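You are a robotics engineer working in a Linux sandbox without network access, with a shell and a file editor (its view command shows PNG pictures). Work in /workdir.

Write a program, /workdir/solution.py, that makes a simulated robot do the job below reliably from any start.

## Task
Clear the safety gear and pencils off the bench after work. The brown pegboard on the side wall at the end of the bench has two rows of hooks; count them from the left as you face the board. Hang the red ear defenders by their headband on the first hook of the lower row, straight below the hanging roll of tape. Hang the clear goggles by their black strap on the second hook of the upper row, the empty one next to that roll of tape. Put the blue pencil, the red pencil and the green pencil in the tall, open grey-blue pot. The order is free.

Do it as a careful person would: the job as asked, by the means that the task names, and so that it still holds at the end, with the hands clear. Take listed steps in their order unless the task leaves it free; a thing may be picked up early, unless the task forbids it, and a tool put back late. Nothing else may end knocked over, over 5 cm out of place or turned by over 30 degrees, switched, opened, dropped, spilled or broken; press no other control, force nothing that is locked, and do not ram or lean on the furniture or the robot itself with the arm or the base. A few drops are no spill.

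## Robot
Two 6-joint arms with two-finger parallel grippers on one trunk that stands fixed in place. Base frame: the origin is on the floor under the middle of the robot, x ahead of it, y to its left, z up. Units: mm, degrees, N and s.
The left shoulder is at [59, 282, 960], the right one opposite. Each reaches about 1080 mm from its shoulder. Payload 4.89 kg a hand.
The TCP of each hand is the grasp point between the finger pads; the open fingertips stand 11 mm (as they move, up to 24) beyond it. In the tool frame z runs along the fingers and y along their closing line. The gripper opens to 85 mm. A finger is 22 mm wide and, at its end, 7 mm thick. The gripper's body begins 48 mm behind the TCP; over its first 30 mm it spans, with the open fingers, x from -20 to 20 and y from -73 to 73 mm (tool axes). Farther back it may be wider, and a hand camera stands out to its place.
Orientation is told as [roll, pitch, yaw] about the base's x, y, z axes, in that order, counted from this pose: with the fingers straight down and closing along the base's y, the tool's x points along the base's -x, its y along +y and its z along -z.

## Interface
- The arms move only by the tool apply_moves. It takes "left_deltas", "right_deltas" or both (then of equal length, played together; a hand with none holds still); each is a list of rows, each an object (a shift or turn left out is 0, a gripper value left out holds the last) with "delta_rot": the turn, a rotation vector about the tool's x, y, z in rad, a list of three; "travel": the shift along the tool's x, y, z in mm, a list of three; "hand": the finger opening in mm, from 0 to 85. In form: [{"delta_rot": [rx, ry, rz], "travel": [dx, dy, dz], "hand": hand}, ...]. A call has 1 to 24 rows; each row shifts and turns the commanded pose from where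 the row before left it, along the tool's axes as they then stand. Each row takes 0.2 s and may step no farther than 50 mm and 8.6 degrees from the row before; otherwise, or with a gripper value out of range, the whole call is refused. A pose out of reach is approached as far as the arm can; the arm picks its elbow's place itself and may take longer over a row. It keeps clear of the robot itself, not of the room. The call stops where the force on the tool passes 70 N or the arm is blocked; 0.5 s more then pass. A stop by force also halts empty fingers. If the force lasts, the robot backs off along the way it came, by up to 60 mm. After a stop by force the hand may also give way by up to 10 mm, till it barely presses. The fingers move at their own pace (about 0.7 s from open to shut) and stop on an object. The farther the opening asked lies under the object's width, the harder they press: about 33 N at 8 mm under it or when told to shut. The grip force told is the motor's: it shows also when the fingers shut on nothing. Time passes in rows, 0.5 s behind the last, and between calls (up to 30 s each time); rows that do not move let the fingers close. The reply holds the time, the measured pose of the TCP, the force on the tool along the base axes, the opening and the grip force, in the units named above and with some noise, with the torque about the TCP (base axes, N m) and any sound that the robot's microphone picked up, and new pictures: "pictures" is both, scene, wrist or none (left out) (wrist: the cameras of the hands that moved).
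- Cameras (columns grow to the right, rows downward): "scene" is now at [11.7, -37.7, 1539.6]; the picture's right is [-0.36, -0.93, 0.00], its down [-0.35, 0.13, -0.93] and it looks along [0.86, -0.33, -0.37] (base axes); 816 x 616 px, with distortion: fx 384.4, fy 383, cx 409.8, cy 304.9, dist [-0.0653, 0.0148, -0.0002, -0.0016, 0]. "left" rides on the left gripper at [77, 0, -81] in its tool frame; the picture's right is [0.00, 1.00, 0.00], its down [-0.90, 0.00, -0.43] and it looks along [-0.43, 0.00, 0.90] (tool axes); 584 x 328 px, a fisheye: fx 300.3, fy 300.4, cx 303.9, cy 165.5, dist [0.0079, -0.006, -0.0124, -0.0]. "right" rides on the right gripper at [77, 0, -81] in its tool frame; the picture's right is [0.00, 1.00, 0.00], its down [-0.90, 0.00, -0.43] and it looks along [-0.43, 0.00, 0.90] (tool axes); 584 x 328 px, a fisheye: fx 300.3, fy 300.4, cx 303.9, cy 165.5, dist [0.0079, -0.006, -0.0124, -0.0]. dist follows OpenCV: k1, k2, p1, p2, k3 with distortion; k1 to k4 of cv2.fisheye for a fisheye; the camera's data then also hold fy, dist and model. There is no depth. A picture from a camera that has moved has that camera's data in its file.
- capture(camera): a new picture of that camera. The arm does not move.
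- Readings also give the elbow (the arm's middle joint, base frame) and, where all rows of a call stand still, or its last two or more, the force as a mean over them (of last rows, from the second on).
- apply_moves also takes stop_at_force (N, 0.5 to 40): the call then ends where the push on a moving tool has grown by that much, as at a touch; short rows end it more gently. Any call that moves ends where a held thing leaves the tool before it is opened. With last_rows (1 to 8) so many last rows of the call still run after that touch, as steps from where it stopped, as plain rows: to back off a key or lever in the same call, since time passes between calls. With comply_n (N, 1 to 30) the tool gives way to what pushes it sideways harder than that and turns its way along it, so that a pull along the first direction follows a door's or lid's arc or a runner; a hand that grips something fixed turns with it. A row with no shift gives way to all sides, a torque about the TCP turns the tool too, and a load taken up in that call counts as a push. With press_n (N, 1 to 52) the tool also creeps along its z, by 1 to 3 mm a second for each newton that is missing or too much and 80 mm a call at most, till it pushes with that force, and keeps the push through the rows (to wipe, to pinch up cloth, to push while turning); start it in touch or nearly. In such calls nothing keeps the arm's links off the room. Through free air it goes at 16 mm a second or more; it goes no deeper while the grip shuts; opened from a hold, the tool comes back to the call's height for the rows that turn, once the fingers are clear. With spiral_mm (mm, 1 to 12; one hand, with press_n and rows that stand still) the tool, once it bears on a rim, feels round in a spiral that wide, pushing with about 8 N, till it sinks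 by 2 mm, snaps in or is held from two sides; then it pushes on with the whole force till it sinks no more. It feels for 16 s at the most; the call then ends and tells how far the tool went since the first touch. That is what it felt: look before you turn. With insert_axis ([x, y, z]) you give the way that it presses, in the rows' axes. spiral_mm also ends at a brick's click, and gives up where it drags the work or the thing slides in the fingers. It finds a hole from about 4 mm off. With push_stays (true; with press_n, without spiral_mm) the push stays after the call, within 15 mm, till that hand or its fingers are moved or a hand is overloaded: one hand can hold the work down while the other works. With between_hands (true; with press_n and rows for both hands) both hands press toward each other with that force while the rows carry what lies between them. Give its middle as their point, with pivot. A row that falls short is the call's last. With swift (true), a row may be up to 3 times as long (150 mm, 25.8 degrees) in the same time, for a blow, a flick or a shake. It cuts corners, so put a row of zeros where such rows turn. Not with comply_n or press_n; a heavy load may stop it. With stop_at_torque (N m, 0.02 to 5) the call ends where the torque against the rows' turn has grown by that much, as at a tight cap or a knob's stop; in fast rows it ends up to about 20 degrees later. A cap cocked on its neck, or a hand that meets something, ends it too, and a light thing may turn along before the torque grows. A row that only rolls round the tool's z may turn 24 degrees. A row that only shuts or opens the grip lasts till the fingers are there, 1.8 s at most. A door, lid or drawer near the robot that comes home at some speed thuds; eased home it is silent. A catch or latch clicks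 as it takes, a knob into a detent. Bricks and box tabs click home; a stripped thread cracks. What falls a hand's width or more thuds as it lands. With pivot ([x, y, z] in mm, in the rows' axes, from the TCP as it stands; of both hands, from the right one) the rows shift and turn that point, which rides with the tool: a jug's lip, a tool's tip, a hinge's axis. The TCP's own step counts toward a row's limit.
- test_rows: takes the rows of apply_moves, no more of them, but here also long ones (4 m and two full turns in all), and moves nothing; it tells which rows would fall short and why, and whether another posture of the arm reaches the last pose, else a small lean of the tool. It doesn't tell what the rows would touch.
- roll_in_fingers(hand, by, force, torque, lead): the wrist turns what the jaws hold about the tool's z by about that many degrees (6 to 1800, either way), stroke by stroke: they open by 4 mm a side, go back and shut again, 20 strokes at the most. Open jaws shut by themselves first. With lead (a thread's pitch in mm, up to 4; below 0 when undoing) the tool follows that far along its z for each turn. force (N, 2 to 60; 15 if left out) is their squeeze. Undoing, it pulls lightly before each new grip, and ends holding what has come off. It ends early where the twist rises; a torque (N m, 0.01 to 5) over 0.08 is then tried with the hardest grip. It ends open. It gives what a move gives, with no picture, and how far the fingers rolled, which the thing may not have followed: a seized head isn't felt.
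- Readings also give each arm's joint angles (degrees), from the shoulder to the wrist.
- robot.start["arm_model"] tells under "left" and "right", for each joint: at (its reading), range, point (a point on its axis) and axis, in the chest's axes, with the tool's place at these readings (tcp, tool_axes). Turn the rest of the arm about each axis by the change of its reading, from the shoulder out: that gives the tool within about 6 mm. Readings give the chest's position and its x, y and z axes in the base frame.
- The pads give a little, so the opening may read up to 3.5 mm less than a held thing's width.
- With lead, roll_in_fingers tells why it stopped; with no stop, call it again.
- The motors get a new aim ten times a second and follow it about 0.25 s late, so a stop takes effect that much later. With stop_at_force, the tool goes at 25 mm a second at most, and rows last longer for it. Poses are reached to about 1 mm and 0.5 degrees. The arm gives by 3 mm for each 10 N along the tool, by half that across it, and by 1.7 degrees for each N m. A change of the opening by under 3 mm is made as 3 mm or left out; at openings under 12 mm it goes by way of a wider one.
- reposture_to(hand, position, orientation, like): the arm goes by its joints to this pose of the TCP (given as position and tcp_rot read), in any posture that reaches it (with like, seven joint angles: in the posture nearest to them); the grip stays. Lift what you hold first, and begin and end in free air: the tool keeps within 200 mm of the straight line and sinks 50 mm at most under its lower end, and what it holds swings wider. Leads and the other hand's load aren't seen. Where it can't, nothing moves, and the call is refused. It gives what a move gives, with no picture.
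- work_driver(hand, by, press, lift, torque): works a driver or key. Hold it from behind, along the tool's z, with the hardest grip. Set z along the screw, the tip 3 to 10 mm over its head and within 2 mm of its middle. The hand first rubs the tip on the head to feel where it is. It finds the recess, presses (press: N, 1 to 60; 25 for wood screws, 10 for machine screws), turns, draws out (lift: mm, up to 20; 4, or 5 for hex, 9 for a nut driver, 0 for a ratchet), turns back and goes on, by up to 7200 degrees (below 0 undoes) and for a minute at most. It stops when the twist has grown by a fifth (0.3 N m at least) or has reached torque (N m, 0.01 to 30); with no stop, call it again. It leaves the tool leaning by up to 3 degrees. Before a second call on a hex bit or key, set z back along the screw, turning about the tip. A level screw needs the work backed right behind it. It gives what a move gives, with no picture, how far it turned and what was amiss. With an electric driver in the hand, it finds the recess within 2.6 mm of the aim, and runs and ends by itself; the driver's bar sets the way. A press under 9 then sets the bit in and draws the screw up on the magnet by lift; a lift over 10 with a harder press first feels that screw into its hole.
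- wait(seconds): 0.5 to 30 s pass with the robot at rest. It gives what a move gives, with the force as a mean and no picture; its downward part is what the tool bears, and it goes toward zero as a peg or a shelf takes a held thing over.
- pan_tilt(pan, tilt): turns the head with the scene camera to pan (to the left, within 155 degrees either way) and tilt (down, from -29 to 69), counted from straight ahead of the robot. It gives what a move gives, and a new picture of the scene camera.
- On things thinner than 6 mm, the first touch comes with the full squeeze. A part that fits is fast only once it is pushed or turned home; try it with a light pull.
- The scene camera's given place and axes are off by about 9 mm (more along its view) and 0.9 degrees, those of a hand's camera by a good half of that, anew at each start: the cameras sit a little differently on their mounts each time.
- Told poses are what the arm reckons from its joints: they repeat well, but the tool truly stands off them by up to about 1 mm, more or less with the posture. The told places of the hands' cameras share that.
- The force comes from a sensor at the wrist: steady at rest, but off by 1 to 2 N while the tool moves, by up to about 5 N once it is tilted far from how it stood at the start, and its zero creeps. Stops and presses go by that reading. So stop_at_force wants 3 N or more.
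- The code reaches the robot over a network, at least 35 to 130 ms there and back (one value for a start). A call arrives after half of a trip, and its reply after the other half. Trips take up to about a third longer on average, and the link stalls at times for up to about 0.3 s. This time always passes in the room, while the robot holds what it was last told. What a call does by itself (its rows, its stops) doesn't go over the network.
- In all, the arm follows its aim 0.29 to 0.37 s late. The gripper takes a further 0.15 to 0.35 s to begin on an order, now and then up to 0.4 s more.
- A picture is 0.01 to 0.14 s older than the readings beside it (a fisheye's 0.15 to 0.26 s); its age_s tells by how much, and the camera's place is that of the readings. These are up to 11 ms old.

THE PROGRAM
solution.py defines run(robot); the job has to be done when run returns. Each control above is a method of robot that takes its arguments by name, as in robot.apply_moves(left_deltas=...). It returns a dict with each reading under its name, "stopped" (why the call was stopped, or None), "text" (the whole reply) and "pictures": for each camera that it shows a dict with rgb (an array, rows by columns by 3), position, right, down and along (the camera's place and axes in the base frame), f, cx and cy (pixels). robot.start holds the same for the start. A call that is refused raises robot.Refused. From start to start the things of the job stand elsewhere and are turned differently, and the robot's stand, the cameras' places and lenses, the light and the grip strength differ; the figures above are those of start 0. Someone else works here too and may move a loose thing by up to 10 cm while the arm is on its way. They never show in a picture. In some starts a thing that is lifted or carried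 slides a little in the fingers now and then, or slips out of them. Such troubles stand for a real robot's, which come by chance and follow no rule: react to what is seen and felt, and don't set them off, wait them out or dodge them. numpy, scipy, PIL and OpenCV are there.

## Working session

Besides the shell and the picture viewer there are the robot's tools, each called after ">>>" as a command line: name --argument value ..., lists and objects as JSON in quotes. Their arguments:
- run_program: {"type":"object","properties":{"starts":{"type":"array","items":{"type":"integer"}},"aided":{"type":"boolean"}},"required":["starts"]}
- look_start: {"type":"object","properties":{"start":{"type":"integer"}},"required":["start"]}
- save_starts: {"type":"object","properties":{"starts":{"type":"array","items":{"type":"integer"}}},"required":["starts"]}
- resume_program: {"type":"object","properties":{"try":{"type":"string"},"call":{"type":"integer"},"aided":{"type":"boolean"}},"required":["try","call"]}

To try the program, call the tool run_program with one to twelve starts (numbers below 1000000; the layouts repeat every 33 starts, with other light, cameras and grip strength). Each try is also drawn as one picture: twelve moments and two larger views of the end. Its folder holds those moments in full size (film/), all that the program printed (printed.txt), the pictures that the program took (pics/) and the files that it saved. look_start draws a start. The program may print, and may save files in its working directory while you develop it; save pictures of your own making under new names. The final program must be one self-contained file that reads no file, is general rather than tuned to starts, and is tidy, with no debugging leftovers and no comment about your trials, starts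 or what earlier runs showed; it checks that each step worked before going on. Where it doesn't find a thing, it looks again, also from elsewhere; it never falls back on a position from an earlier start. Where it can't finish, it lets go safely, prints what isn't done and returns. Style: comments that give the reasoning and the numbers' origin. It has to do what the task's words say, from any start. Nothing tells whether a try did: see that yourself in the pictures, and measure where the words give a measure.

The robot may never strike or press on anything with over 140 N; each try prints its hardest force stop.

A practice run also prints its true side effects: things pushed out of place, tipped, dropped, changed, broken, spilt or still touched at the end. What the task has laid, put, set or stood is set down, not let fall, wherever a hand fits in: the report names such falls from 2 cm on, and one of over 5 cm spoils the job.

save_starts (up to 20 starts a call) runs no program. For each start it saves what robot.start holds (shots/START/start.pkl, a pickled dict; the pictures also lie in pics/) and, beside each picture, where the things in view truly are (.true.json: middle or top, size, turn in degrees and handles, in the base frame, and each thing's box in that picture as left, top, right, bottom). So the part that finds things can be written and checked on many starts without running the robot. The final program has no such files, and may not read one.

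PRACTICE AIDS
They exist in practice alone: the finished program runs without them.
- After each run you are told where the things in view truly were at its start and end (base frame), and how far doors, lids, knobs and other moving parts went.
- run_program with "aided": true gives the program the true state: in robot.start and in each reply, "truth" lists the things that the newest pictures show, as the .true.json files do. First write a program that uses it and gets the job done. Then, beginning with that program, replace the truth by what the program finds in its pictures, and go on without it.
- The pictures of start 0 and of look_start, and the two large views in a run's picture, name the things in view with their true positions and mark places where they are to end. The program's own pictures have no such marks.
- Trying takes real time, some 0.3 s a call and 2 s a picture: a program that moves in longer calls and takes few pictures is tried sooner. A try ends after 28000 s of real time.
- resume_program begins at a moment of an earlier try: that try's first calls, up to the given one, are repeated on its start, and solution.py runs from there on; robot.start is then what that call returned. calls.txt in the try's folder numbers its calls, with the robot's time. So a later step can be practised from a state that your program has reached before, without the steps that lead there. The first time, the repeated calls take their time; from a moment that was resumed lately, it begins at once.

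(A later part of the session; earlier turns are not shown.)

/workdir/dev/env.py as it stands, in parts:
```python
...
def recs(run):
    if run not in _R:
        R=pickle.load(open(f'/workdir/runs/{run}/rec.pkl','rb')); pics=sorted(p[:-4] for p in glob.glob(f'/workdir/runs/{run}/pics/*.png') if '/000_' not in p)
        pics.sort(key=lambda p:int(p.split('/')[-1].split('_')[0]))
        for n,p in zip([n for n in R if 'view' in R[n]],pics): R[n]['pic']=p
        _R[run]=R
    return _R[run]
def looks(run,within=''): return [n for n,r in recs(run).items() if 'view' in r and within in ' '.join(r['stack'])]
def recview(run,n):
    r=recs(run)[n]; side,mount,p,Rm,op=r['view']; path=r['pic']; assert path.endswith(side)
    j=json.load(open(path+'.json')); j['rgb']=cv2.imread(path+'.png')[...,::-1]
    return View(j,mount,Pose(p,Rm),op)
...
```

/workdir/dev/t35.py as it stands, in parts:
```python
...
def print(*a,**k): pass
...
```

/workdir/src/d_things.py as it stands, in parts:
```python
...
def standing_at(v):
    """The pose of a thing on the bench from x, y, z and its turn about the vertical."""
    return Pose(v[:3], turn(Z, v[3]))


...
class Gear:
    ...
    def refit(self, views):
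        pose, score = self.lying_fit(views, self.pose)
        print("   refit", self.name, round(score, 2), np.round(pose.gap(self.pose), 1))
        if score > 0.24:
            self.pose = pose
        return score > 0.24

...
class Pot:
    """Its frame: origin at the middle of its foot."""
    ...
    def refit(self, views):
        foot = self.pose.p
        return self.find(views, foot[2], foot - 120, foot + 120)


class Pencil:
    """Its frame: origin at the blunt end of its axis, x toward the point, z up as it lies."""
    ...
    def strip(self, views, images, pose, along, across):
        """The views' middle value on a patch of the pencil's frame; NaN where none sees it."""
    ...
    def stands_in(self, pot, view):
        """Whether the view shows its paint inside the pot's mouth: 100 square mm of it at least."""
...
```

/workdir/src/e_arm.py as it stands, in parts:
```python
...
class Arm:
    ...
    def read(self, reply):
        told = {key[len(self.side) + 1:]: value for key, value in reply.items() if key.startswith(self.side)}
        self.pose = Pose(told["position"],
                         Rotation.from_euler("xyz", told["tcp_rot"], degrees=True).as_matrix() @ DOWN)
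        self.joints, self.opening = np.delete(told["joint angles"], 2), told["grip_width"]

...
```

>>> run_program --starts '[37,38,40,41,42,44,45,46,48,50,52,54]' --aided true

```text
start 37: the program ran to its end; ended at 672 s after 226 calls; force stops 0; side effects: none; picture: runs/018_start37/film.png
truly, at the start (base frame, mm): ear defenders middle [700.0, -370.0, 891.0], turned 90.0 degrees; safety goggles middle [647.0, -160.0, 887.0], turned 8.0 degrees; top second tool board hook top [501.0, -778.0, 1656.0], turned -180.0 degrees; worn pencil middle [620.0, 50.0, 854.0], turned 90.0 degrees; blue brush pot middle [780.0, 0.0, 920.0], turned 90.0 degrees; worn pencil middle [683.0, 117.0, 854.0], turned 72.0 degrees; worn pencil middle [714.0, 253.0, 854.0], turned 167.0 degrees; porcelain mill jar middle [700.0, 404.0, 895.0], turned 90.0 degrees
truly, at the end (base frame, mm): ear defenders middle [678.0, -770.0, 1369.0], turned -168.0 degrees; safety goggles middle [500.0, -766.0, 1579.0], turned -174.0 degrees; top second tool board hook top [501.0, -778.0, 1656.0], turned -180.0 degrees; worn pencil middle [793.0, 8.0, 937.0], turned -139.0 degrees; blue brush pot middle [780.0, 0.0, 920.0], turned 90.0 degrees; worn pencil middle [773.0, -11.0, 932.0], turned 134.0 degrees; worn pencil middle [784.0, -3.0, 933.0], turned 143.0 degrees; g clamp middle [429.0, -812.0, 1377.0], turned -9.0 degrees
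truly, parts that move: three roll mill gap dial turns from 0 (shut) to 60 (open) degrees: 0 at the start, 0 to 0 on the way, 0 at the end; front jar roller turns from 0 (shut) to 360 (open) degrees: 0 at the start, 0 to 0 on the way, 0 at the end; feed roller of the mill turns from 0 (shut) to 360 (open) degrees: 0 at the start, 0 to 0 on the way, 0 at the end; back jar roller turns from 0 (shut) to 360 (open) degrees: 0 at the start, 0 to 0 on the way, 0 at the end; three roll mill run switch turns from -7 (shut) to 7 (open) degrees: -7 at the start, -7 to -7 on the way, -7 at the end; roller guard turns from 0 (shut) to 95 (open) degrees: -0 at the start, -0 to -0 on the way, -0 at the end; middle roller of the mill turns from 0 (shut) to 360 (open) degrees: -0 at the start, -0 to -0 on the way, -0 at the end; sieve shaker start button slides from 0 (shut) to 4 (open) mm: -0 at the start, -0 to -0 on the way, -0 at the end
[226] All done.

start 38: the program ran to its end; ended at 691 s after 238 calls; force stops 0; side effects: none; picture: runs/018_start38/film.png
truly, at the start (base frame, mm): ear defenders middle [723.0, -398.0, 891.0], turned 121.0 degrees; safety goggles middle [788.0, -172.0, 887.0], turned -103.0 degrees; top second tool board hook top [551.0, -778.0, 1656.0], turned -180.0 degrees; worn pencil middle [688.0, 186.0, 854.0], turned -164.0 degrees; blue brush pot middle [833.0, 44.0, 920.0], turned 178.0 degrees; worn pencil middle [720.0, 50.0, 854.0], turned 90.0 degrees; worn pencil middle [811.0, 209.0, 854.0], turned 93.0 degrees; porcelain mill jar middle [750.0, 404.0, 895.0], turned 90.0 degrees
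truly, at the end (base frame, mm): ear defenders middle [730.0, -769.0, 1368.0], turned -172.0 degrees; safety goggles middle [552.0, -772.0, 1580.0], turned 180.0 degrees; top second tool board hook top [551.0, -778.0, 1656.0], turned -180.0 degrees; worn pencil middle [849.0, 38.0, 936.0], turned 104.0 degrees; blue brush pot middle [833.0, 44.0, 920.0], turned 178.0 degrees; worn pencil middle [843.0, 57.0, 937.0], turned -113.0 degrees; worn pencil middle [835.0, 30.0, 940.0], turned -47.0 degrees; g clamp middle [479.0, -812.0, 1377.0], turned -9.0 degrees
truly, parts that move: three roll mill gap dial turns from 0 (shut) to 60 (open) degrees: 0 at the start, 0 to 0 on the way, 0 at the end; front jar roller turns from 0 (shut) to 360 (open) degrees: 0 at the start, 0 to 0 on the way, 0 at the end; jar mill speed dial turns from 0 (shut) to 120 (open) degrees: 0 at the start, 0 to 0 on the way, 0 at the end; feed roller of the mill turns from 0 (shut) to 360 (open) degrees: 0 at the start, 0 to 0 on the way, 0 at the end; three roll mill run switch turns from -7 (shut) to 7 (open) degrees: -7 at the start, -7 to -7 on the way, -7 at the end; roller guard turns from 0 (shut) to 95 (open) degrees: -0 at the start, -0 to -0 on the way, -0 at the end; sieve shaker start button slides from 0 (shut) to 4 (open) mm: -0 at the start, -0 to -0 on the way, -0 at the end; sieve shaker timer dial turns from 0 (shut) to 60 (open) degrees: 0 at the start, 0 to 0 on the way, 0 at the end
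[98] ear defenders: the ear defenders is not where it was
[238] All done.

start 40: the program ran to its end; ended at 647 s after 221 calls; force stops 0; side effects: none; picture: runs/018_start40/film.png
truly, at the start (base frame, mm): ear defenders middle [663.0, -363.0, 891.0], turned 82.0 degrees; safety goggles middle [751.0, -164.0, 887.0], turned -105.0 degrees; top second tool board hook top [501.0, -778.0, 1656.0], turned -180.0 degrees; worn pencil middle [620.0, 50.0, 854.0], turned 90.0 degrees; blue brush pot middle [780.0, 0.0, 920.0], turned 90.0 degrees; worn pencil middle [676.0, 36.0, 854.0], turned 104.0 degrees; worn pencil middle [674.0, 179.0, 854.0], turned -168.0 degrees; porcelain mill jar middle [700.0, 404.0, 895.0], turned 90.0 degrees
truly, at the end (base frame, mm): ear defenders middle [677.0, -768.0, 1369.0], turned -173.0 degrees; safety goggles middle [500.0, -766.0, 1579.0], turned 179.0 degrees; top second tool board hook top [501.0, -778.0, 1656.0], turned -180.0 degrees; worn pencil middle [787.0, -1.0, 932.0], turned -119.0 degrees; blue brush pot middle [780.0, 0.0, 920.0], turned 90.0 degrees; worn pencil middle [779.0, -18.0, 939.0], turned -64.0 degrees; worn pencil middle [800.0, -1.0, 936.0], turned 116.0 degrees; g clamp middle [429.0, -812.0, 1377.0], turned -9.0 degrees
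truly, parts that move: three roll mill gap dial turns from 0 (shut) to 60 (open) degrees: 0 at the start, 0 to 0 on the way, 0 at the end; front jar roller turns from 0 (shut) to 360 (open) degrees: 0 at the start, 0 to 0 on the way, 0 at the end; feed roller of the mill turns from 0 (shut) to 360 (open) degrees: 0 at the start, 0 to 0 on the way, 0 at the end; back jar roller turns from 0 (shut) to 360 (open) degrees: 0 at the start, 0 to 0 on the way, 0 at the end; three roll mill run switch turns from -7 (shut) to 7 (open) degrees: -7 at the start, -7 to -7 on the way, -7 at the end; roller guard turns from 0 (shut) to 95 (open) degrees: -0 at the start, -0 to -0 on the way, -0 at the end; middle roller of the mill turns from 0 (shut) to 360 (open) degrees: -0 at the start, -0 to -0 on the way, -0 at the end; sieve shaker start button slides from 0 (shut) to 4 (open) mm: -0 at the start, -0 to -0 on the way, -0 at the end
[221] All done.

start 41: the program ran to its end; ended at 685 s after 226 calls; force stops 0; side effects: none; picture: runs/018_start41/film.png
truly, at the start (base frame, mm): ear defenders middle [750.0, -370.0, 891.0], turned 90.0 degrees; safety goggles middle [790.0, -200.0, 887.0], turned 173.0 degrees; top second tool board hook top [551.0, -778.0, 1656.0], turned -180.0 degrees; worn pencil middle [641.0, 150.0, 854.0], turned 73.0 degrees; blue brush pot middle [840.0, 42.0, 920.0], turned 138.0 degrees; worn pencil middle [713.0, 68.0, 854.0], turned 77.0 degrees; worn pencil middle [761.0, 244.0, 854.0], turned 35.0 degrees; porcelain mill jar middle [750.0, 404.0, 895.0], turned 90.0 degrees
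truly, at the end (base frame, mm): ear defenders middle [727.0, -772.0, 1369.0], turned -174.0 degrees; safety goggles middle [551.0, -772.0, 1579.0], turned 180.0 degrees; top second tool board hook top [551.0, -778.0, 1656.0], turned -180.0 degrees; worn pencil middle [852.0, 29.0, 938.0], turned 143.0 degrees; blue brush pot middle [840.0, 42.0, 920.0], turned 138.0 degrees; worn pencil middle [837.0, 48.0, 931.0], turned -131.0 degrees; worn pencil middle [850.0, 43.0, 934.0], turned 141.0 degrees; cross screwdriver middle [245.0, -781.0, 1360.0], turned -132.0 degrees; g clamp middle [479.0, -812.0, 1377.0], turned -9.0 degrees
truly, parts that move: three roll mill gap dial turns from 0 (shut) to 60 (open) degrees: 0 at the start, 0 to 0 on the way, 0 at the end; front jar roller turns from 0 (shut) to 360 (open) degrees: 0 at the start, 0 to 0 on the way, 0 at the end; feed roller of the mill turns from 0 (shut) to 360 (open) degrees: 0 at the start, 0 to 0 on the way, 0 at the end; three roll mill run switch turns from -7 (shut) to 7 (open) degrees: -7 at the start, -7 to -7 on the way, -7 at the end; roller guard turns from 0 (shut) to 95 (open) degrees: -0 at the start, -0 to -0 on the way, -0 at the end; sieve shaker start button slides from 0 (shut) to 4 (open) mm: -0 at the start, -0 to -0 on the way, -0 at the end; sieve shaker timer dial turns from 0 (shut) to 60 (open) degrees: 0 at the start, 0 to 0 on the way, 0 at the end; shaker deck slides from -4 (shut) to 4 (open) mm: 0 at the start, 0 to 0 on the way, 0 at the end
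[226] All done.

start 42: the program ran to its end; ended at 661 s after 217 calls; force stops 0; side effects: none; picture: runs/018_start42/film.png
truly, at the start (base frame, mm): ear defenders middle [700.0, -420.0, 891.0], turned 90.0 degrees; bottom left tool board hook top [678.0, -828.0, 1453.0], turned -180.0 degrees; safety goggles middle [756.0, -250.0, 887.0], turned -8.0 degrees; top second tool board hook top [501.0, -828.0, 1656.0], turned -180.0 degrees; worn pencil middle [611.0, 63.0, 854.0], turned -89.0 degrees; blue brush pot middle [757.0, -37.0, 920.0], turned -32.0 degrees; worn pencil middle [646.0, 220.0, 854.0], turned -31.0 degrees; worn pencil middle [774.0, 149.0, 854.0], turned -111.0 degrees; porcelain mill jar middle [700.0, 354.0, 895.0], turned 90.0 degrees
truly, at the end (base frame, mm): ear defenders middle [677.0, -820.0, 1369.0], turned -171.0 degrees; safety goggles middle [499.0, -821.0, 1579.0], turned -174.0 degrees; top second tool board hook top [501.0, -828.0, 1656.0], turned -180.0 degrees; worn pencil middle [753.0, -52.0, 934.0], turned 141.0 degrees; blue brush pot middle [757.0, -37.0, 920.0], turned -32.0 degrees; worn pencil middle [771.0, -46.0, 938.0], turned 128.0 degrees; worn pencil middle [763.0, -48.0, 941.0], turned -45.0 degrees
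truly, parts that move: jar mill speed dial turns from 0 (shut) to 120 (open) degrees: 0 at the start, 0 to 0 on the way, 0 at the end; three roll mill gap dial turns from 0 (shut) to 60 (open) degrees: 0 at the start, 0 to 0 on the way, 0 at the end; front jar roller turns from 0 (shut) to 360 (open) degrees: 0 at the start, 0 to 0 on the way, 0 at the end; back jar roller turns from 0 (shut) to 360 (open) degrees: 0 at the start, 0 to 0 on the way, 0 at the end; feed roller of the mill turns from 0 (shut) to 360 (open) degrees: 0 at the start, 0 to 0 on the way, 0 at the end; roller guard turns from 0 (shut) to 95 (open) degrees: -0 at the start, -0 to -0 on the way, -0 at the end; three roll mill run switch turns from -7 (shut) to 7 (open) degrees: -7 at the start, -7 to -7 on the way, -7 at the end; middle roller of the mill turns from 0 (shut) to 360 (open) degrees: -0 at the start, -0 to -0 on the way, -0 at the end
[217] All done.

start 44: the program ran to its end; ended at 684 s after 242 calls; force stops 0; side effects: none; picture: runs/018_start44/film.png
truly, at the start (base frame, mm): ear defenders middle [725.0, -440.0, 891.0], turned 34.0 degrees; safety goggles middle [710.0, -215.0, 887.0], turned 81.0 degrees; top second tool board hook top [551.0, -828.0, 1656.0], turned -180.0 degrees; worn pencil middle [661.0, 25.0, 854.0], turned -99.0 degrees; blue brush pot middle [830.0, -50.0, 920.0], turned 90.0 degrees; worn pencil middle [734.0, 17.0, 854.0], turned 108.0 degrees; worn pencil middle [770.0, 259.0, 854.0], turned 4.0 degrees; porcelain mill jar middle [750.0, 354.0, 895.0], turned 90.0 degrees
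truly, at the end (base frame, mm): ear defenders middle [731.0, -817.0, 1368.0], turned -174.0 degrees; safety goggles middle [550.0, -821.0, 1579.0], turned 179.0 degrees; top second tool board hook top [551.0, -828.0, 1656.0], turned -180.0 degrees; worn pencil middle [836.0, -68.0, 938.0], turned 136.0 degrees; blue brush pot middle [830.0, -50.0, 920.0], turned 90.0 degrees; worn pencil middle [844.0, -57.0, 938.0], turned -54.0 degrees; worn pencil middle [835.0, -57.0, 938.0], turned 132.0 degrees; cross screwdriver middle [245.0, -831.0, 1360.0], turned -132.0 degrees
truly, parts that move: three roll mill gap dial turns from 0 (shut) to 60 (open) degrees: 0 at the start, 0 to 0 on the way, 0 at the end; front jar roller turns from 0 (shut) to 360 (open) degrees: 0 at the start, 0 to 0 on the way, 0 at the end; feed roller of the mill turns from 0 (shut) to 360 (open) degrees: 0 at the start, 0 to 0 on the way, 0 at the end; sieve shaker timer dial turns from 0 (shut) to 60 (open) degrees: 0 at the start, 0 to 0 on the way, 0 at the end; sieve shaker start button slides from 0 (shut) to 4 (open) mm: -0 at the start, -0 to -0 on the way, -0 at the end; shaker deck slides from -4 (shut) to 4 (open) mm: 0 at the start, 0 to 0 on the way, 0 at the end; back jar roller turns from 0 (shut) to 360 (open) degrees: 0 at the start, 0 to 0 on the way, 0 at the end; milling tool drawer slides from 0 (shut) to 335 (open) mm: 0 at the start, 0 to 0 on the way, 0 at the end
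[242] All done.

start 45: the program ran to its end; ended at 690 s after 227 calls; force stops 0; side effects: none; picture: runs/018_start45/film.png
truly, at the start (base frame, mm): ear defenders middle [700.0, -370.0, 891.0], turned 90.0 degrees; safety goggles middle [670.0, -183.0, 887.0], turned 21.0 degrees; top second tool board hook top [501.0, -778.0, 1656.0], turned -180.0 degrees; worn pencil middle [625.0, 23.0, 854.0], turned 79.0 degrees; blue brush pot middle [758.0, -3.0, 920.0], turned 16.0 degrees; worn pencil middle [670.0, 50.0, 854.0], turned 90.0 degrees; worn pencil middle [652.0, 294.0, 854.0], turned 16.0 degrees; porcelain mill jar middle [700.0, 404.0, 895.0], turned 90.0 degrees
truly, at the end (base frame, mm): ear defenders middle [679.0, -772.0, 1368.0], turned -168.0 degrees; safety goggles middle [499.0, -770.0, 1579.0], turned -171.0 degrees; top second tool board hook top [501.0, -778.0, 1656.0], turned -180.0 degrees; worn pencil middle [764.0, -4.0, 932.0], turned -122.0 degrees; blue brush pot middle [758.0, -3.0, 920.0], turned 16.0 degrees; worn pencil middle [757.0, -11.0, 934.0], turned -55.0 degrees; worn pencil middle [775.0, -7.0, 936.0], turned 123.0 degrees; g clamp middle [429.0, -812.0, 1377.0], turned -9.0 degrees
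truly, parts that move: three roll mill gap dial turns from 0 (shut) to 60 (open) degrees: 0 at the start, 0 to 0 on the way, 0 at the end; front jar roller turns from 0 (shut) to 360 (open) degrees: 0 at the start, 0 to 0 on the way, 0 at the end; feed roller of the mill turns from 0 (shut) to 360 (open) degrees: 0 at the start, 0 to 0 on the way, 0 at the end; back jar roller turns from 0 (shut) to 360 (open) degrees: 0 at the start, 0 to 0 on the way, 0 at the end; three roll mill run switch turns from -7 (shut) to 7 (open) degrees: -7 at the start, -7 to -7 on the way, -7 at the end; roller guard turns from 0 (shut) to 95 (open) degrees: -0 at the start, -0 to -0 on the way, -0 at the end; middle roller of the mill turns from 0 (shut) to 360 (open) degrees: -0 at the start, -0 to -0 on the way, -0 at the end; sieve shaker start button slides from 0 (shut) to 4 (open) mm: -0 at the start, -0 to -0 on the way, -0 at the end
[227] All done.

start 46: the program ran to its end; ended at 618 s after 215 calls; force stops 0; side effects: none; picture: runs/018_start46/film.png
truly, at the start (base frame, mm): ear defenders middle [675.0, -422.0, 891.0], turned 82.0 degrees; bottom left tool board hook top [678.0, -828.0, 1453.0], turned -180.0 degrees; safety goggles middle [682.0, -190.0, 887.0], turned 89.0 degrees; top second tool board hook top [501.0, -828.0, 1656.0], turned -180.0 degrees; worn pencil middle [620.0, 0.0, 854.0], turned 90.0 degrees; blue brush pot middle [796.0, -25.0, 920.0], turned 12.0 degrees; worn pencil middle [666.0, 17.0, 854.0], turned -80.0 degrees; worn pencil middle [703.0, 160.0, 854.0], turned 24.0 degrees; porcelain mill jar middle [700.0, 354.0, 895.0], turned 90.0 degrees
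truly, at the end (base frame, mm): ear defenders middle [678.0, -824.0, 1368.0], turned -169.0 degrees; safety goggles middle [500.0, -820.0, 1579.0], turned -179.0 degrees; top second tool board hook top [501.0, -828.0, 1656.0], turned -180.0 degrees; worn pencil middle [810.0, -18.0, 937.0], turned -152.0 degrees; blue brush pot middle [796.0, -25.0, 920.0], turned 12.0 degrees; worn pencil middle [790.0, -38.0, 933.0], turned 146.0 degrees; worn pencil middle [797.0, -27.0, 931.0], turned 142.0 degrees
truly, parts that move: three roll mill gap dial turns from 0 (shut) to 60 (open) degrees: 0 at the start, 0 to 0 on the way, 0 at the end; front jar roller turns from 0 (shut) to 360 (open) degrees: 0 at the start, 0 to 0 on the way, 0 at the end; back jar roller turns from 0 (shut) to 360 (open) degrees: 0 at the start, 0 to 0 on the way, 0 at the end; feed roller of the mill turns from 0 (shut) to 360 (open) degrees: 0 at the start, 0 to 0 on the way, 0 at the end; roller guard turns from 0 (shut) to 95 (open) degrees: -0 at the start, -0 to -0 on the way, -0 at the end; three roll mill run switch turns from -7 (shut) to 7 (open) degrees: -7 at the start, -7 to -7 on the way, -7 at the end; middle roller of the mill turns from 0 (shut) to 360 (open) degrees: -0 at the start, -0 to -0 on the way, -0 at the end; sieve shaker timer dial turns from 0 (shut) to 60 (open) degrees: 0 at the start, 0 to 0 on the way, 0 at the end
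[215] All done.

start 48: the program ran to its end; ended at 776 s after 265 calls; force stops 0; side effects: none; picture: runs/018_start48/film.png
truly, at the start (base frame, mm): ear defenders middle [750.0, -420.0, 891.0], turned 90.0 degrees; bottom left tool board hook top [728.0, -828.0, 1453.0], turned -180.0 degrees; safety goggles middle [710.0, -229.0, 887.0], turned 13.0 degrees; top second tool board hook top [551.0, -828.0, 1656.0], turned -180.0 degrees; worn pencil middle [670.0, 0.0, 854.0], turned 90.0 degrees; blue brush pot middle [831.0, -4.0, 920.0], turned -160.0 degrees; worn pencil middle [644.0, 97.0, 854.0], turned -86.0 degrees; worn pencil middle [787.0, 167.0, 854.0], turned 167.0 degrees; porcelain mill jar middle [750.0, 354.0, 895.0], turned 90.0 degrees
truly, at the end (base frame, mm): ear defenders middle [726.0, -819.0, 1369.0], turned -164.0 degrees; safety goggles middle [550.0, -821.0, 1579.0], turned -177.0 degrees; top second tool board hook top [551.0, -828.0, 1656.0], turned -180.0 degrees; worn pencil middle [840.0, -5.0, 932.0], turned -112.0 degrees; blue brush pot middle [831.0, -4.0, 920.0], turned -160.0 degrees; worn pencil middle [852.0, -8.0, 938.0], turned 125.0 degrees; worn pencil middle [835.0, 13.0, 939.0], turned 62.0 degrees; cross screwdriver middle [245.0, -831.0, 1360.0], turned -132.0 degrees
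truly, parts that move: three roll mill gap dial turns from 0 (shut) to 60 (open) degrees: 0 at the start, 0 to 0 on the way, 0 at the end; jar mill speed dial turns from 0 (shut) to 120 (open) degrees: 0 at the start, 0 to 0 on the way, 0 at the end; front jar roller turns from 0 (shut) to 360 (open) degrees: 0 at the start, 0 to 0 on the way, 0 at the end; feed roller of the mill turns from 0 (shut) to 360 (open) degrees: 0 at the start, 0 to 0 on the way, 0 at the end; sieve shaker timer dial turns from 0 (shut) to 60 (open) degrees: 0 at the start, 0 to 0 on the way, 0 at the end; sieve shaker start button slides from 0 (shut) to 4 (open) mm: -0 at the start, -0 to -0 on the way, -0 at the end; shaker deck slides from -4 (shut) to 4 (open) mm: 0 at the start, 0 to 0 on the way, 0 at the end; roller guard turns from 0 (shut) to 95 (open) degrees: -0 at the start, -0 to -0 on the way, -0 at the end
[75] ear defenders: the right arm was stopped: stopped in row 8 (right hand): the held thing left the tool; the commanded pose is now the measured one
[212] green pencil: the right arm was stopped: stopped in row 9 (right hand): the held thing left the tool; the commanded pose is now the measured one
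[265] All done.

start 50: the program ran to its end; ended at 742 s after 245 calls; force stops 0; side effects: none; picture: runs/018_start50/film.png
truly, at the start (base frame, mm): ear defenders middle [700.0, -370.0, 891.0], turned 90.0 degrees; safety goggles middle [710.0, -180.0, 887.0], turned 90.0 degrees; top second tool board hook top [501.0, -778.0, 1656.0], turned -180.0 degrees; worn pencil middle [637.0, 89.0, 854.0], turned -77.0 degrees; blue brush pot middle [803.0, 13.0, 920.0], turned 166.0 degrees; worn pencil middle [698.0, 10.0, 854.0], turned -81.0 degrees; worn pencil middle [719.0, 217.0, 854.0], turned -168.0 degrees; porcelain mill jar middle [700.0, 404.0, 895.0], turned 90.0 degrees
truly, at the end (base frame, mm): ear defenders middle [678.0, -768.0, 1369.0], turned -168.0 degrees; safety goggles middle [501.0, -764.0, 1579.0], turned -177.0 degrees; top second tool board hook top [501.0, -778.0, 1656.0], turned -180.0 degrees; worn pencil middle [811.0, 15.0, 932.0], turned 120.0 degrees; blue brush pot middle [803.0, 13.0, 920.0], turned 166.0 degrees; worn pencil middle [797.0, 3.0, 932.0], turned 132.0 degrees; worn pencil middle [802.0, 8.0, 936.0], turned -50.0 degrees; g clamp middle [429.0, -812.0, 1377.0], turned -9.0 degrees
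truly, parts that move: three roll mill gap dial turns from 0 (shut) to 60 (open) degrees: 0 at the start, 0 to 0 on the way, 0 at the end; front jar roller turns from 0 (shut) to 360 (open) degrees: 0 at the start, 0 to 0 on the way, 0 at the end; feed roller of the mill turns from 0 (shut) to 360 (open) degrees: 0 at the start, 0 to 0 on the way, 0 at the end; back jar roller turns from 0 (shut) to 360 (open) degrees: 0 at the start, 0 to 0 on the way, 0 at the end; three roll mill run switch turns from -7 (shut) to 7 (open) degrees: -7 at the start, -7 to -7 on the way, -7 at the end; roller guard turns from 0 (shut) to 95 (open) degrees: -0 at the start, -0 to -0 on the way, -0 at the end; middle roller of the mill turns from 0 (shut) to 360 (open) degrees: -0 at the start, -0 to -0 on the way, -0 at the end; sieve shaker start button slides from 0 (shut) to 4 (open) mm: -0 at the start, -0 to -0 on the way, -0 at the end
[135] blue pencil: the left arm was stopped: stopped in row 6 (left hand): the held thing left the tool; the commanded pose is now the measured one
[245] All done.

start 52: the program ran to its end; ended at 668 s after 228 calls; force stops 0; side effects: none; picture: runs/018_start52/film.png
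truly, at the start (base frame, mm): ear defenders middle [750.0, -370.0, 891.0], turned 90.0 degrees; safety goggles middle [704.0, -182.0, 887.0], turned -163.0 degrees; top second tool board hook top [551.0, -778.0, 1656.0], turned -180.0 degrees; worn pencil middle [759.0, 183.0, 854.0], turned -163.0 degrees; blue brush pot middle [856.0, 41.0, 920.0], turned -180.0 degrees; worn pencil middle [698.0, -10.0, 854.0], turned 35.0 degrees; worn pencil middle [751.0, 260.0, 854.0], turned 19.0 degrees; porcelain mill jar middle [750.0, 404.0, 895.0], turned 90.0 degrees
truly, at the end (base frame, mm): ear defenders middle [728.0, -772.0, 1368.0], turned -168.0 degrees; safety goggles middle [551.0, -772.0, 1579.0], turned 179.0 degrees; top second tool board hook top [551.0, -778.0, 1656.0], turned -180.0 degrees; worn pencil middle [862.0, 30.0, 940.0], turned -52.0 degrees; blue brush pot middle [856.0, 41.0, 920.0], turned -180.0 degrees; worn pencil middle [858.0, 22.0, 938.0], turned 135.0 degrees; worn pencil middle [867.0, 36.0, 935.0], turned 122.0 degrees; cross screwdriver middle [245.0, -781.0, 1360.0], turned -132.0 degrees; g clamp middle [479.0, -812.0, 1377.0], turned -9.0 degrees
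truly, parts that move: three roll mill gap dial turns from 0 (shut) to 60 (open) degrees: 0 at the start, 0 to 0 on the way, 0 at the end; front jar roller turns from 0 (shut) to 360 (open) degrees: 0 at the start, 0 to 0 on the way, 0 at the end; jar mill speed dial turns from 0 (shut) to 120 (open) degrees: 0 at the start, 0 to 0 on the way, 0 at the end; feed roller of the mill turns from 0 (shut) to 360 (open) degrees: 0 at the start, 0 to 0 on the way, 0 at the end; three roll mill run switch turns from -7 (shut) to 7 (open) degrees: -7 at the start, -7 to -7 on the way, -7 at the end; roller guard turns from 0 (shut) to 95 (open) degrees: -0 at the start, -0 to -0 on the way, -0 at the end; sieve shaker start button slides from 0 (shut) to 4 (open) mm: -0 at the start, -0 to -0 on the way, -0 at the end; sieve shaker timer dial turns from 0 (shut) to 60 (open) degrees: 0 at the start, 0 to 0 on the way, 0 at the end
[228] All done.

start 54: the program ran to its end; ended at 632 s after 214 calls; force stops 0; side effects: none; picture: runs/018_start54/film.png
truly, at the start (base frame, mm): ear defenders middle [693.0, -434.0, 891.0], turned 112.0 degrees; bottom left tool board hook top [678.0, -828.0, 1453.0], turned -180.0 degrees; safety goggles middle [641.0, -224.0, 887.0], turned 7.0 degrees; top second tool board hook top [501.0, -828.0, 1656.0], turned -180.0 degrees; worn pencil middle [620.0, 0.0, 854.0], turned 90.0 degrees; blue brush pot middle [719.0, -29.0, 920.0], turned -77.0 degrees; worn pencil middle [682.0, 140.0, 854.0], turned 84.0 degrees; worn pencil middle [750.0, 140.0, 854.0], turned 90.0 degrees; porcelain mill jar middle [700.0, 354.0, 895.0], turned 90.0 degrees
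truly, at the end (base frame, mm): ear defenders middle [680.0, -818.0, 1368.0], turned -170.0 degrees; safety goggles middle [501.0, -821.0, 1579.0], turned -179.0 degrees; top second tool board hook top [501.0, -828.0, 1656.0], turned -180.0 degrees; worn pencil middle [726.0, -38.0, 940.0], turned -46.0 degrees; blue brush pot middle [719.0, -29.0, 920.0], turned -77.0 degrees; worn pencil middle [734.0, -34.0, 938.0], turned -52.0 degrees; worn pencil middle [724.0, -47.0, 939.0], turned -40.0 degrees
truly, parts that move: jar mill speed dial turns from 0 (shut) to 120 (open) degrees: 0 at the start, 0 to 0 on the way, 0 at the end; front jar roller turns from 0 (shut) to 360 (open) degrees: 0 at the start, 0 to 0 on the way, 0 at the end; three roll mill gap dial turns from 0 (shut) to 60 (open) degrees: 0 at the start, 0 to 0 on the way, 0 at the end; back jar roller turns from 0 (shut) to 360 (open) degrees: 0 at the start, 0 to 0 on the way, 0 at the end; feed roller of the mill turns from 0 (shut) to 360 (open) degrees: 0 at the start, 0 to 0 on the way, 0 at the end; roller guard turns from 0 (shut) to 95 (open) degrees: -0 at the start, -0 to -0 on the way, -0 at the end; three roll mill run switch turns from -7 (shut) to 7 (open) degrees: -7 at the start, -7 to -7 on the way, -7 at the end; middle roller of the mill turns from 0 (shut) to 360 (open) degrees: -0 at the start, -0 to -0 on the way, -0 at the end
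[214] All done.
```

View /workdir/runs/018_start48/film.png

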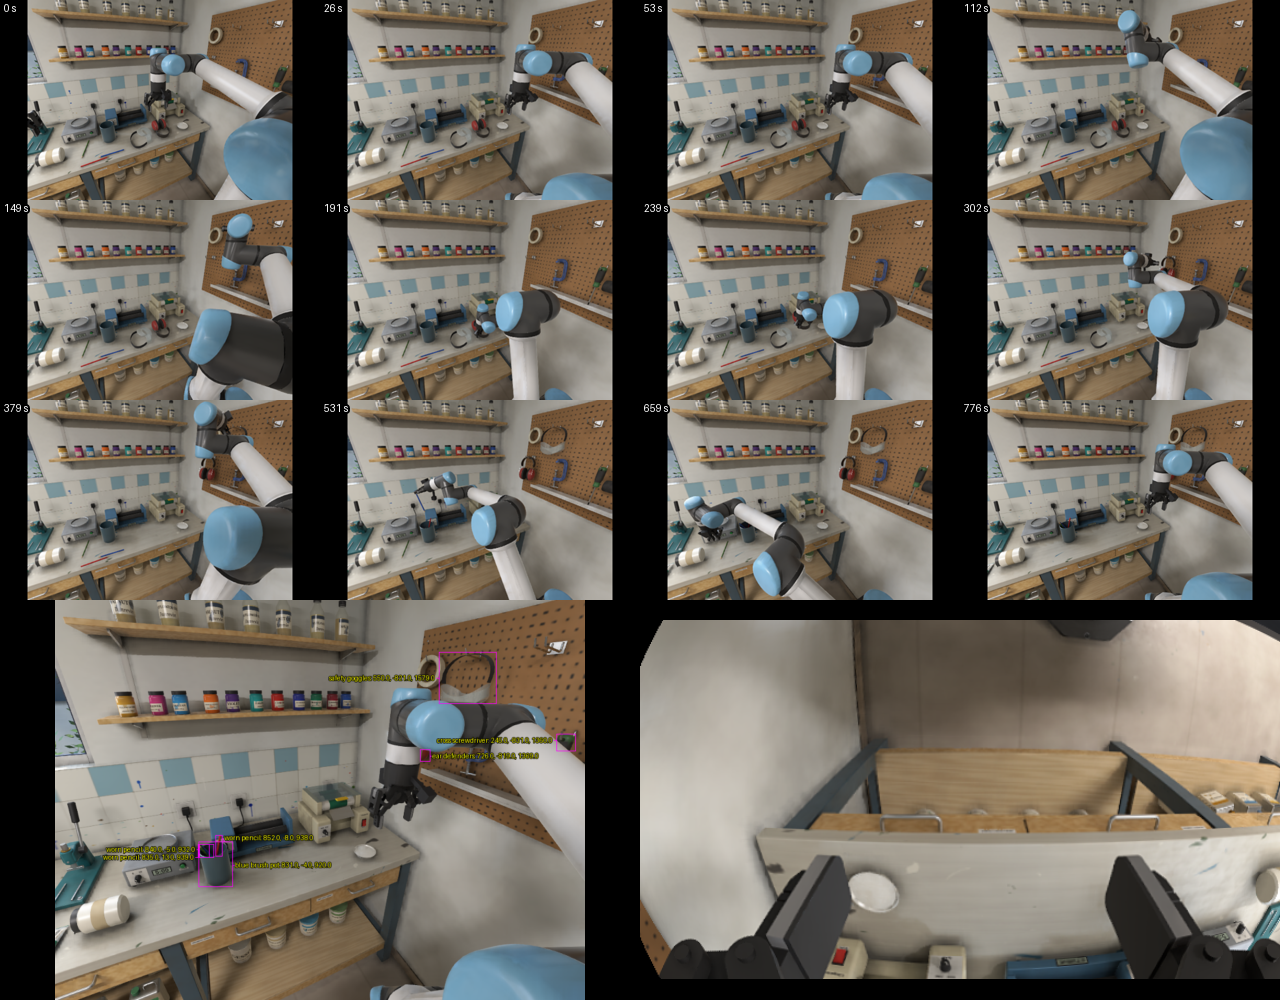

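```bash
cd /workdir; cp -r src dev/src_v3; cat > dev/stats.py <<'E'
import re,glob,sys,numpy as np,collections
S=collections.defaultdict(list)
for pat in sys.argv[1:]:
  for f in sorted(glob.glob(f'/workdir/runs/{pat}*/log.txt')):
    run=f.split('/')[-2].replace('_start',':')
    for l in open(f):
        n=l.split(']')[0][1:]; t=l.split(']',1)[1].strip(); tag=f'{run}@{n}'
        nums=[float(x) for x in re.findall(r'-?\d+\.?\d*(?:e-?\d+)?',t)]
        w=t.split()
        if w[0]=='find' and w[1] in('ear','goggles'): S[f'find {w[1]} rough {w[-1]}'].append((nums[0],tag)); S[f'find {w[1]} fit {w[-1]}'].append((nums[1],tag))
        elif w[0]=='find' and w[1]=='pot': S['pot mean'].append((round((nums[0]+nums[1])/2,2),tag))
        elif w[0]=='find': S['find '+w[1]+(' yes' if nums[0]>.16 else ' no')].append((nums[0],tag))
        elif w[0] in('refit','held','hangs','hook'): S[w[0]+' '+(w[1] if w[0]!='hook' else '')].append((nums[0],tag))
        elif w[0]=='in': S['inpot '+w[2]].append((nums[0],tag))
        elif w[0]=='borne': S['borne'].append((nums[0],tag))
        elif w[0]=='felt': S['felt '+w[1]].append((nums[2],tag))
        elif w[0]=='reach': S['reach '+('gear' if w[1] in('ear','goggles') else 'pencil')].append((nums[2],tag))
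        elif w[0]=='width': S['width'].append((nums[0],tag))
        elif w[0]=='aligned': S['aligned share'].append((nums[1],tag)); S['aligned level'].append((nums[0],tag))
        elif w[0]=='bench': S['bench'].append((nums[0],tag))
for k in sorted(S):
    v=sorted(S[k]); print(f'{k:26s} n={len(v):3d} lo',' '.join(f'{a}({t})' for a,t in v[:3]),'| med',v[len(v)//2][0],'| hi',' '.join(f'{a}({t})' for a,t in v[-2:]))
E
python dev/stats.py 017 018
```

```text
aligned level              n=210 lo 0.4(018:44@38) 0.41(017:96@212) 0.44(017:57@38) | med 0.74 | hi 1.18(018:37@166) 1.18(018:52@164)
aligned share              n=210 lo 1.0(017:39@127) 1.0(017:39@129) 1.0(017:39@155) | med 1.0 | hi 1.0(018:54@38) 1.0(018:54@38)
bench                      n= 18 lo 847.6(018:52@38) 848.4(018:50@38) 848.5(017:57@38) | med 849.6 | hi 851.5(017:39@38) 851.5(018:48@38)
borne                      n= 36 lo -0.8(017:96@130) -0.7(018:37@118) -0.7(018:45@86) | med 1.0 | hi 3.9(017:56@146) 5.8(018:38@131)
felt True                  n= 53 lo 3.7(017:49@173) 3.8(018:44@143) 4.4(018:44@219) | med 7.1 | hi 9.9(018:50@194) 10.5(018:50@165)
find blue yes              n= 20 lo 0.29(017:39@38) 0.29(017:49@38) 0.29(017:56@178) | med 0.29 | hi 0.3(018:42@38) 0.3(018:44@38)
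find ear fit True          n= 22 lo 0.42(018:38@38) 0.42(018:42@38) 0.44(018:48@38) | med 0.48 | hi 0.51(018:41@38) 0.52(017:61@38)
find ear rough True        n= 22 lo 0.91(017:56@126) 0.92(017:56@38) 0.93(017:57@83) | med 0.97 | hi 1.02(017:39@38) 1.04(017:61@38)
find goggles fit True      n= 19 lo 0.69(018:44@38) 0.7(017:96@110) 0.7(018:46@38) | med 0.76 | hi 0.83(018:40@38) 0.87(017:39@38)
find goggles rough True    n= 19 lo 0.45(017:96@110) 0.45(017:96@38) 0.45(018:50@38) | med 0.49 | hi 0.54(018:45@38) 0.54(018:48@38)
find green yes             n= 31 lo 0.18(017:96@212) 0.27(018:44@38) 0.28(017:61@38) | med 0.29 | hi 0.29(018:48@225) 0.29(018:50@38)
find red yes               n= 19 lo 0.29(017:49@201) 0.29(017:49@38) 0.29(018:41@38) | med 0.3 | hi 0.3(018:52@38) 0.3(018:54@38)
hangs ear                  n= 37 lo 0.6(018:48@258) 0.62(018:48@113) 0.67(018:44@93) | med 0.72 | hi 0.75(017:56@154) 0.76(017:56@269)
hangs goggles              n= 37 lo 0.7(018:48@141) 0.7(018:48@260) 0.71(018:38@92) | med 0.78 | hi 0.91(018:41@220) 0.91(018:41@95)
held blue                  n= 18 lo 0.38(018:44@167) 0.39(017:49@170) 0.39(018:50@162) | med 0.4 | hi 0.4(018:48@190) 0.4(018:54@192)
held ear                   n= 74 lo 0.35(018:41@114) 0.38(018:41@106) 0.39(017:39@102) | med 0.56 | hi 0.66(018:42@79) 0.69(017:56@140)
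held goggles               n= 72 lo 0.37(018:48@124) 0.39(018:37@112) 0.39(018:37@116) | med 0.64 | hi 0.77(017:49@106) 0.77(018:44@104)
held green                 n= 17 lo 0.38(018:44@216) 0.39(017:49@142) 0.39(018:37@203) | med 0.4 | hi 0.4(018:50@221) 0.4(018:54@165)
held red                   n= 18 lo 0.4(017:39@139) 0.4(017:49@219) 0.4(017:56@252) | med 0.4 | hi 0.4(018:52@174) 0.4(018:54@139)
hook                       n= 36 lo 0.31(018:54@55) 0.32(018:38@55) 0.33(017:39@55) | med 0.41 | hi 0.52(018:48@65) 0.53(018:44@66)
inpot blue                 n= 37 lo 224.0(018:38@237) 246.0(018:50@244) 330.0(018:37@160) | med 456.0 | hi 519.0(017:57@196) 521.0(017:49@241)
inpot green                n= 40 lo 0.0(017:57@300) 0.0(017:57@302) 0.0(017:57@304) | med 412.0 | hi 545.0(018:45@156) 557.0(018:37@225)
inpot red                  n= 39 lo 79.0(017:96@244) 99.0(018:44@239) 144.0(018:42@216) | med 469.0 | hi 549.0(018:45@226) 557.0(018:46@176)
pot mean                   n=204 lo 0.51(018:37@144) 0.53(018:37@150) 0.53(018:44@241) | med 0.7 | hi 0.92(018:54@139) 0.93(018:54@165)
reach gear                 n= 38 lo -0.9(018:37@103) -0.7(017:56@101) -0.5(017:49@73) | med 0.1 | hi 0.4(018:40@103) 0.5(018:42@101)
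reach pencil               n= 60 lo -1.4(017:39@189) -1.2(017:39@160) -1.1(017:39@132) | med 0.2 | hi 2.3(018:52@196) 2.9(017:96@201)
refit ear                  n= 44 lo 0.02(018:38@98) 0.04(017:57@71) 0.26(018:48@71) | med 0.4 | hi 0.46(017:56@129) 0.46(017:61@69)
refit goggles              n= 38 lo 0.02(017:96@98) 0.45(018:37@99) 0.49(018:37@101) | med 0.68 | hi 0.73(017:57@117) 0.74(018:40@101)
width                      n= 95 lo 4.8(017:49@104) 4.8(017:61@102) 4.8(018:40@104) | med 8.4 | hi 11.5(017:39@100) 11.5(018:41@104)
```

```bash
cd /workdir; cat dev/t28.py; python dev/t28.py 018_start41:114 018_start41:106 018_start37:112 018_start37:116 018_start48:71 018_start48:124 | tail; cat > dev/t36.py <<'E'
exec(open('/workdir/dev/env.py').read())
import builtins
A=[]
def print(*a): A.append(a)
for run in sorted(glob.glob('/workdir/runs/01[78]_*')):
    run=run.split('/')[-1]; R=recs(run); out=[]
    for n in looks(run,'in_place'):
        if 'fit' in R[n]: continue
        T=R[n].get('truth',[]); pot=[t for t in T if 'pot' in t['name']]
        if not pot: continue
        P=Pot(); P.pose=standing_at([*pot[0]['centre'][:2],850,0]); v=recview(run,n); P.refit([v]); A.clear()
        for c in('blue','red','green'): Pencil(c).stands_in(P,v)
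        out.append(f"{sum('pencil' in t['name'] and t['centre'][2]>900 for t in T)}:"+'/'.join(str(a[2]) for a in A))
    builtins.print(run,*out,flush=True)
E
python dev/t36.py
```

```text
exec(open('/workdir/dev/env.py').read())
# usage: run:n ... ; draws the fit of each look
ims=[]
for a in sys.argv[1:]:
    run,n=a.split(':'); n=int(n); n=max(k for k in looks(run) if k<=n); v=recview(run,n); r=recs(run)[n]; f=r.get('fit'); pts=np.zeros((1,3)); im=None
    if f and 'pencil' not in f['name']:
        g=ear_defenders() if 'ear' in f['name'] else goggles(); S=g.sections[::2].reshape(-1,3)
        if f['fn']=='held_fit':
            im=overlay(v,(v.tool*Pose(*f['args'][1]))(S),1.4,(0,0,255))
            if f.get('out'): pts=(v.tool*Pose(*f['out']))(S)
        else: pts=Pose(*f.get('after',f['pose']))(S)
        print(a,n,f['fn'],r['right_grip_width'],[(x['centre'],x['yaw'],x['tilt']) for x in r['truth'] if f['name'][:3] in x['name']],np.round(r['right_position']))
    ims.append(label(overlay(v,pts,1.4,im=im),f'{run} {n}'))
sheet(ims,2)
018_start41:114 114 held_fit 11.5 [([732.0, -765.0, 1399.0], -173.0, 94)] [ 787. -765. 1452.]
018_start41:106 106 held_fit 11.5 [([746.0, -370.0, 980.0], 93.0, 0)] [ 691. -420.  970.]
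018_start37:112 112 held_fit 4.7 [([496.0, -599.0, 1610.0], -156.0, 94)] [ 562. -589. 1667.]
018_start37:116 116 held_fit 4.7 [([508.0, -757.0, 1611.0], -173.0, 93)] [ 574. -768. 1668.]
018_start48:71 71 refit 30.4 [([750.0, -420.0, 891.0], 90.0, 0)] [ 671. -376.  936.]
018_start48:124 124 held_fit 5.6 [([713.0, -229.0, 977.0], 15.0, 0)] [ 762. -162.  969.]
017_start39 1:0/544/0 2:483/505/0 3:384/236/307 3:404/252/296
017_start49 1:0/0/519 2:497/0/463 3:518/451/439 3:519/463/425
017_start56 1:480/0/0 2:496/0/457 3:297/418/356 3:331/413/369
017_start57 1:0/539/0 2:510/444/0 2:505/467/0 2:446/438/0 2:502/427/0 2:503/452/0 2:426/455/0 2:528/428/0
017_start61 1:497/0/0 2:424/443/0 3:405/528/475 3:390/531/481
017_start96 1:0/522/0 2:438/482/0 3:397/54/333 3:387/80/334 3:335/203/364
018_start37 1:329/0/0 2:363/496/0 3:397/514/532 3:403/514/555
018_start38 1:456/0/0 2:421/501/0 3:180/530/465 3:225/520/463
018_start40 1:0/0/514 2:463/0/448 3:464/437/416 3:472/458/413
018_start41 1:0/0/534 2:473/0/468 3:455/517/438 3:469/525/411
018_start42 1:0/521/0 2:461/477/0 3:405/136/326 3:417/146/334
018_start44 1:0/542/0 2:466/518/0 3:422/107/394 3:405/99/392 3:371/219/372
018_start45 1:0/0/547 2:519/0/452 3:462/549/391 3:438/550/467
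018_start46 1:456/0/0 2:455/555/0 3:421/525/438 3:418/536/419
018_start48 1:0/551/0 2:477/449/0 3:464/453/401 3:453/434/394
018_start50 1:498/0/0 2:500/464/0 3:240/419/299 3:243/417/298
018_start52 1:0/0/530 2:0/469/447 3:399/406/175 3:385/414/159
018_start54 1:0/544/0 2:0/516/476 3:347/297/425 3:349/300/423
```

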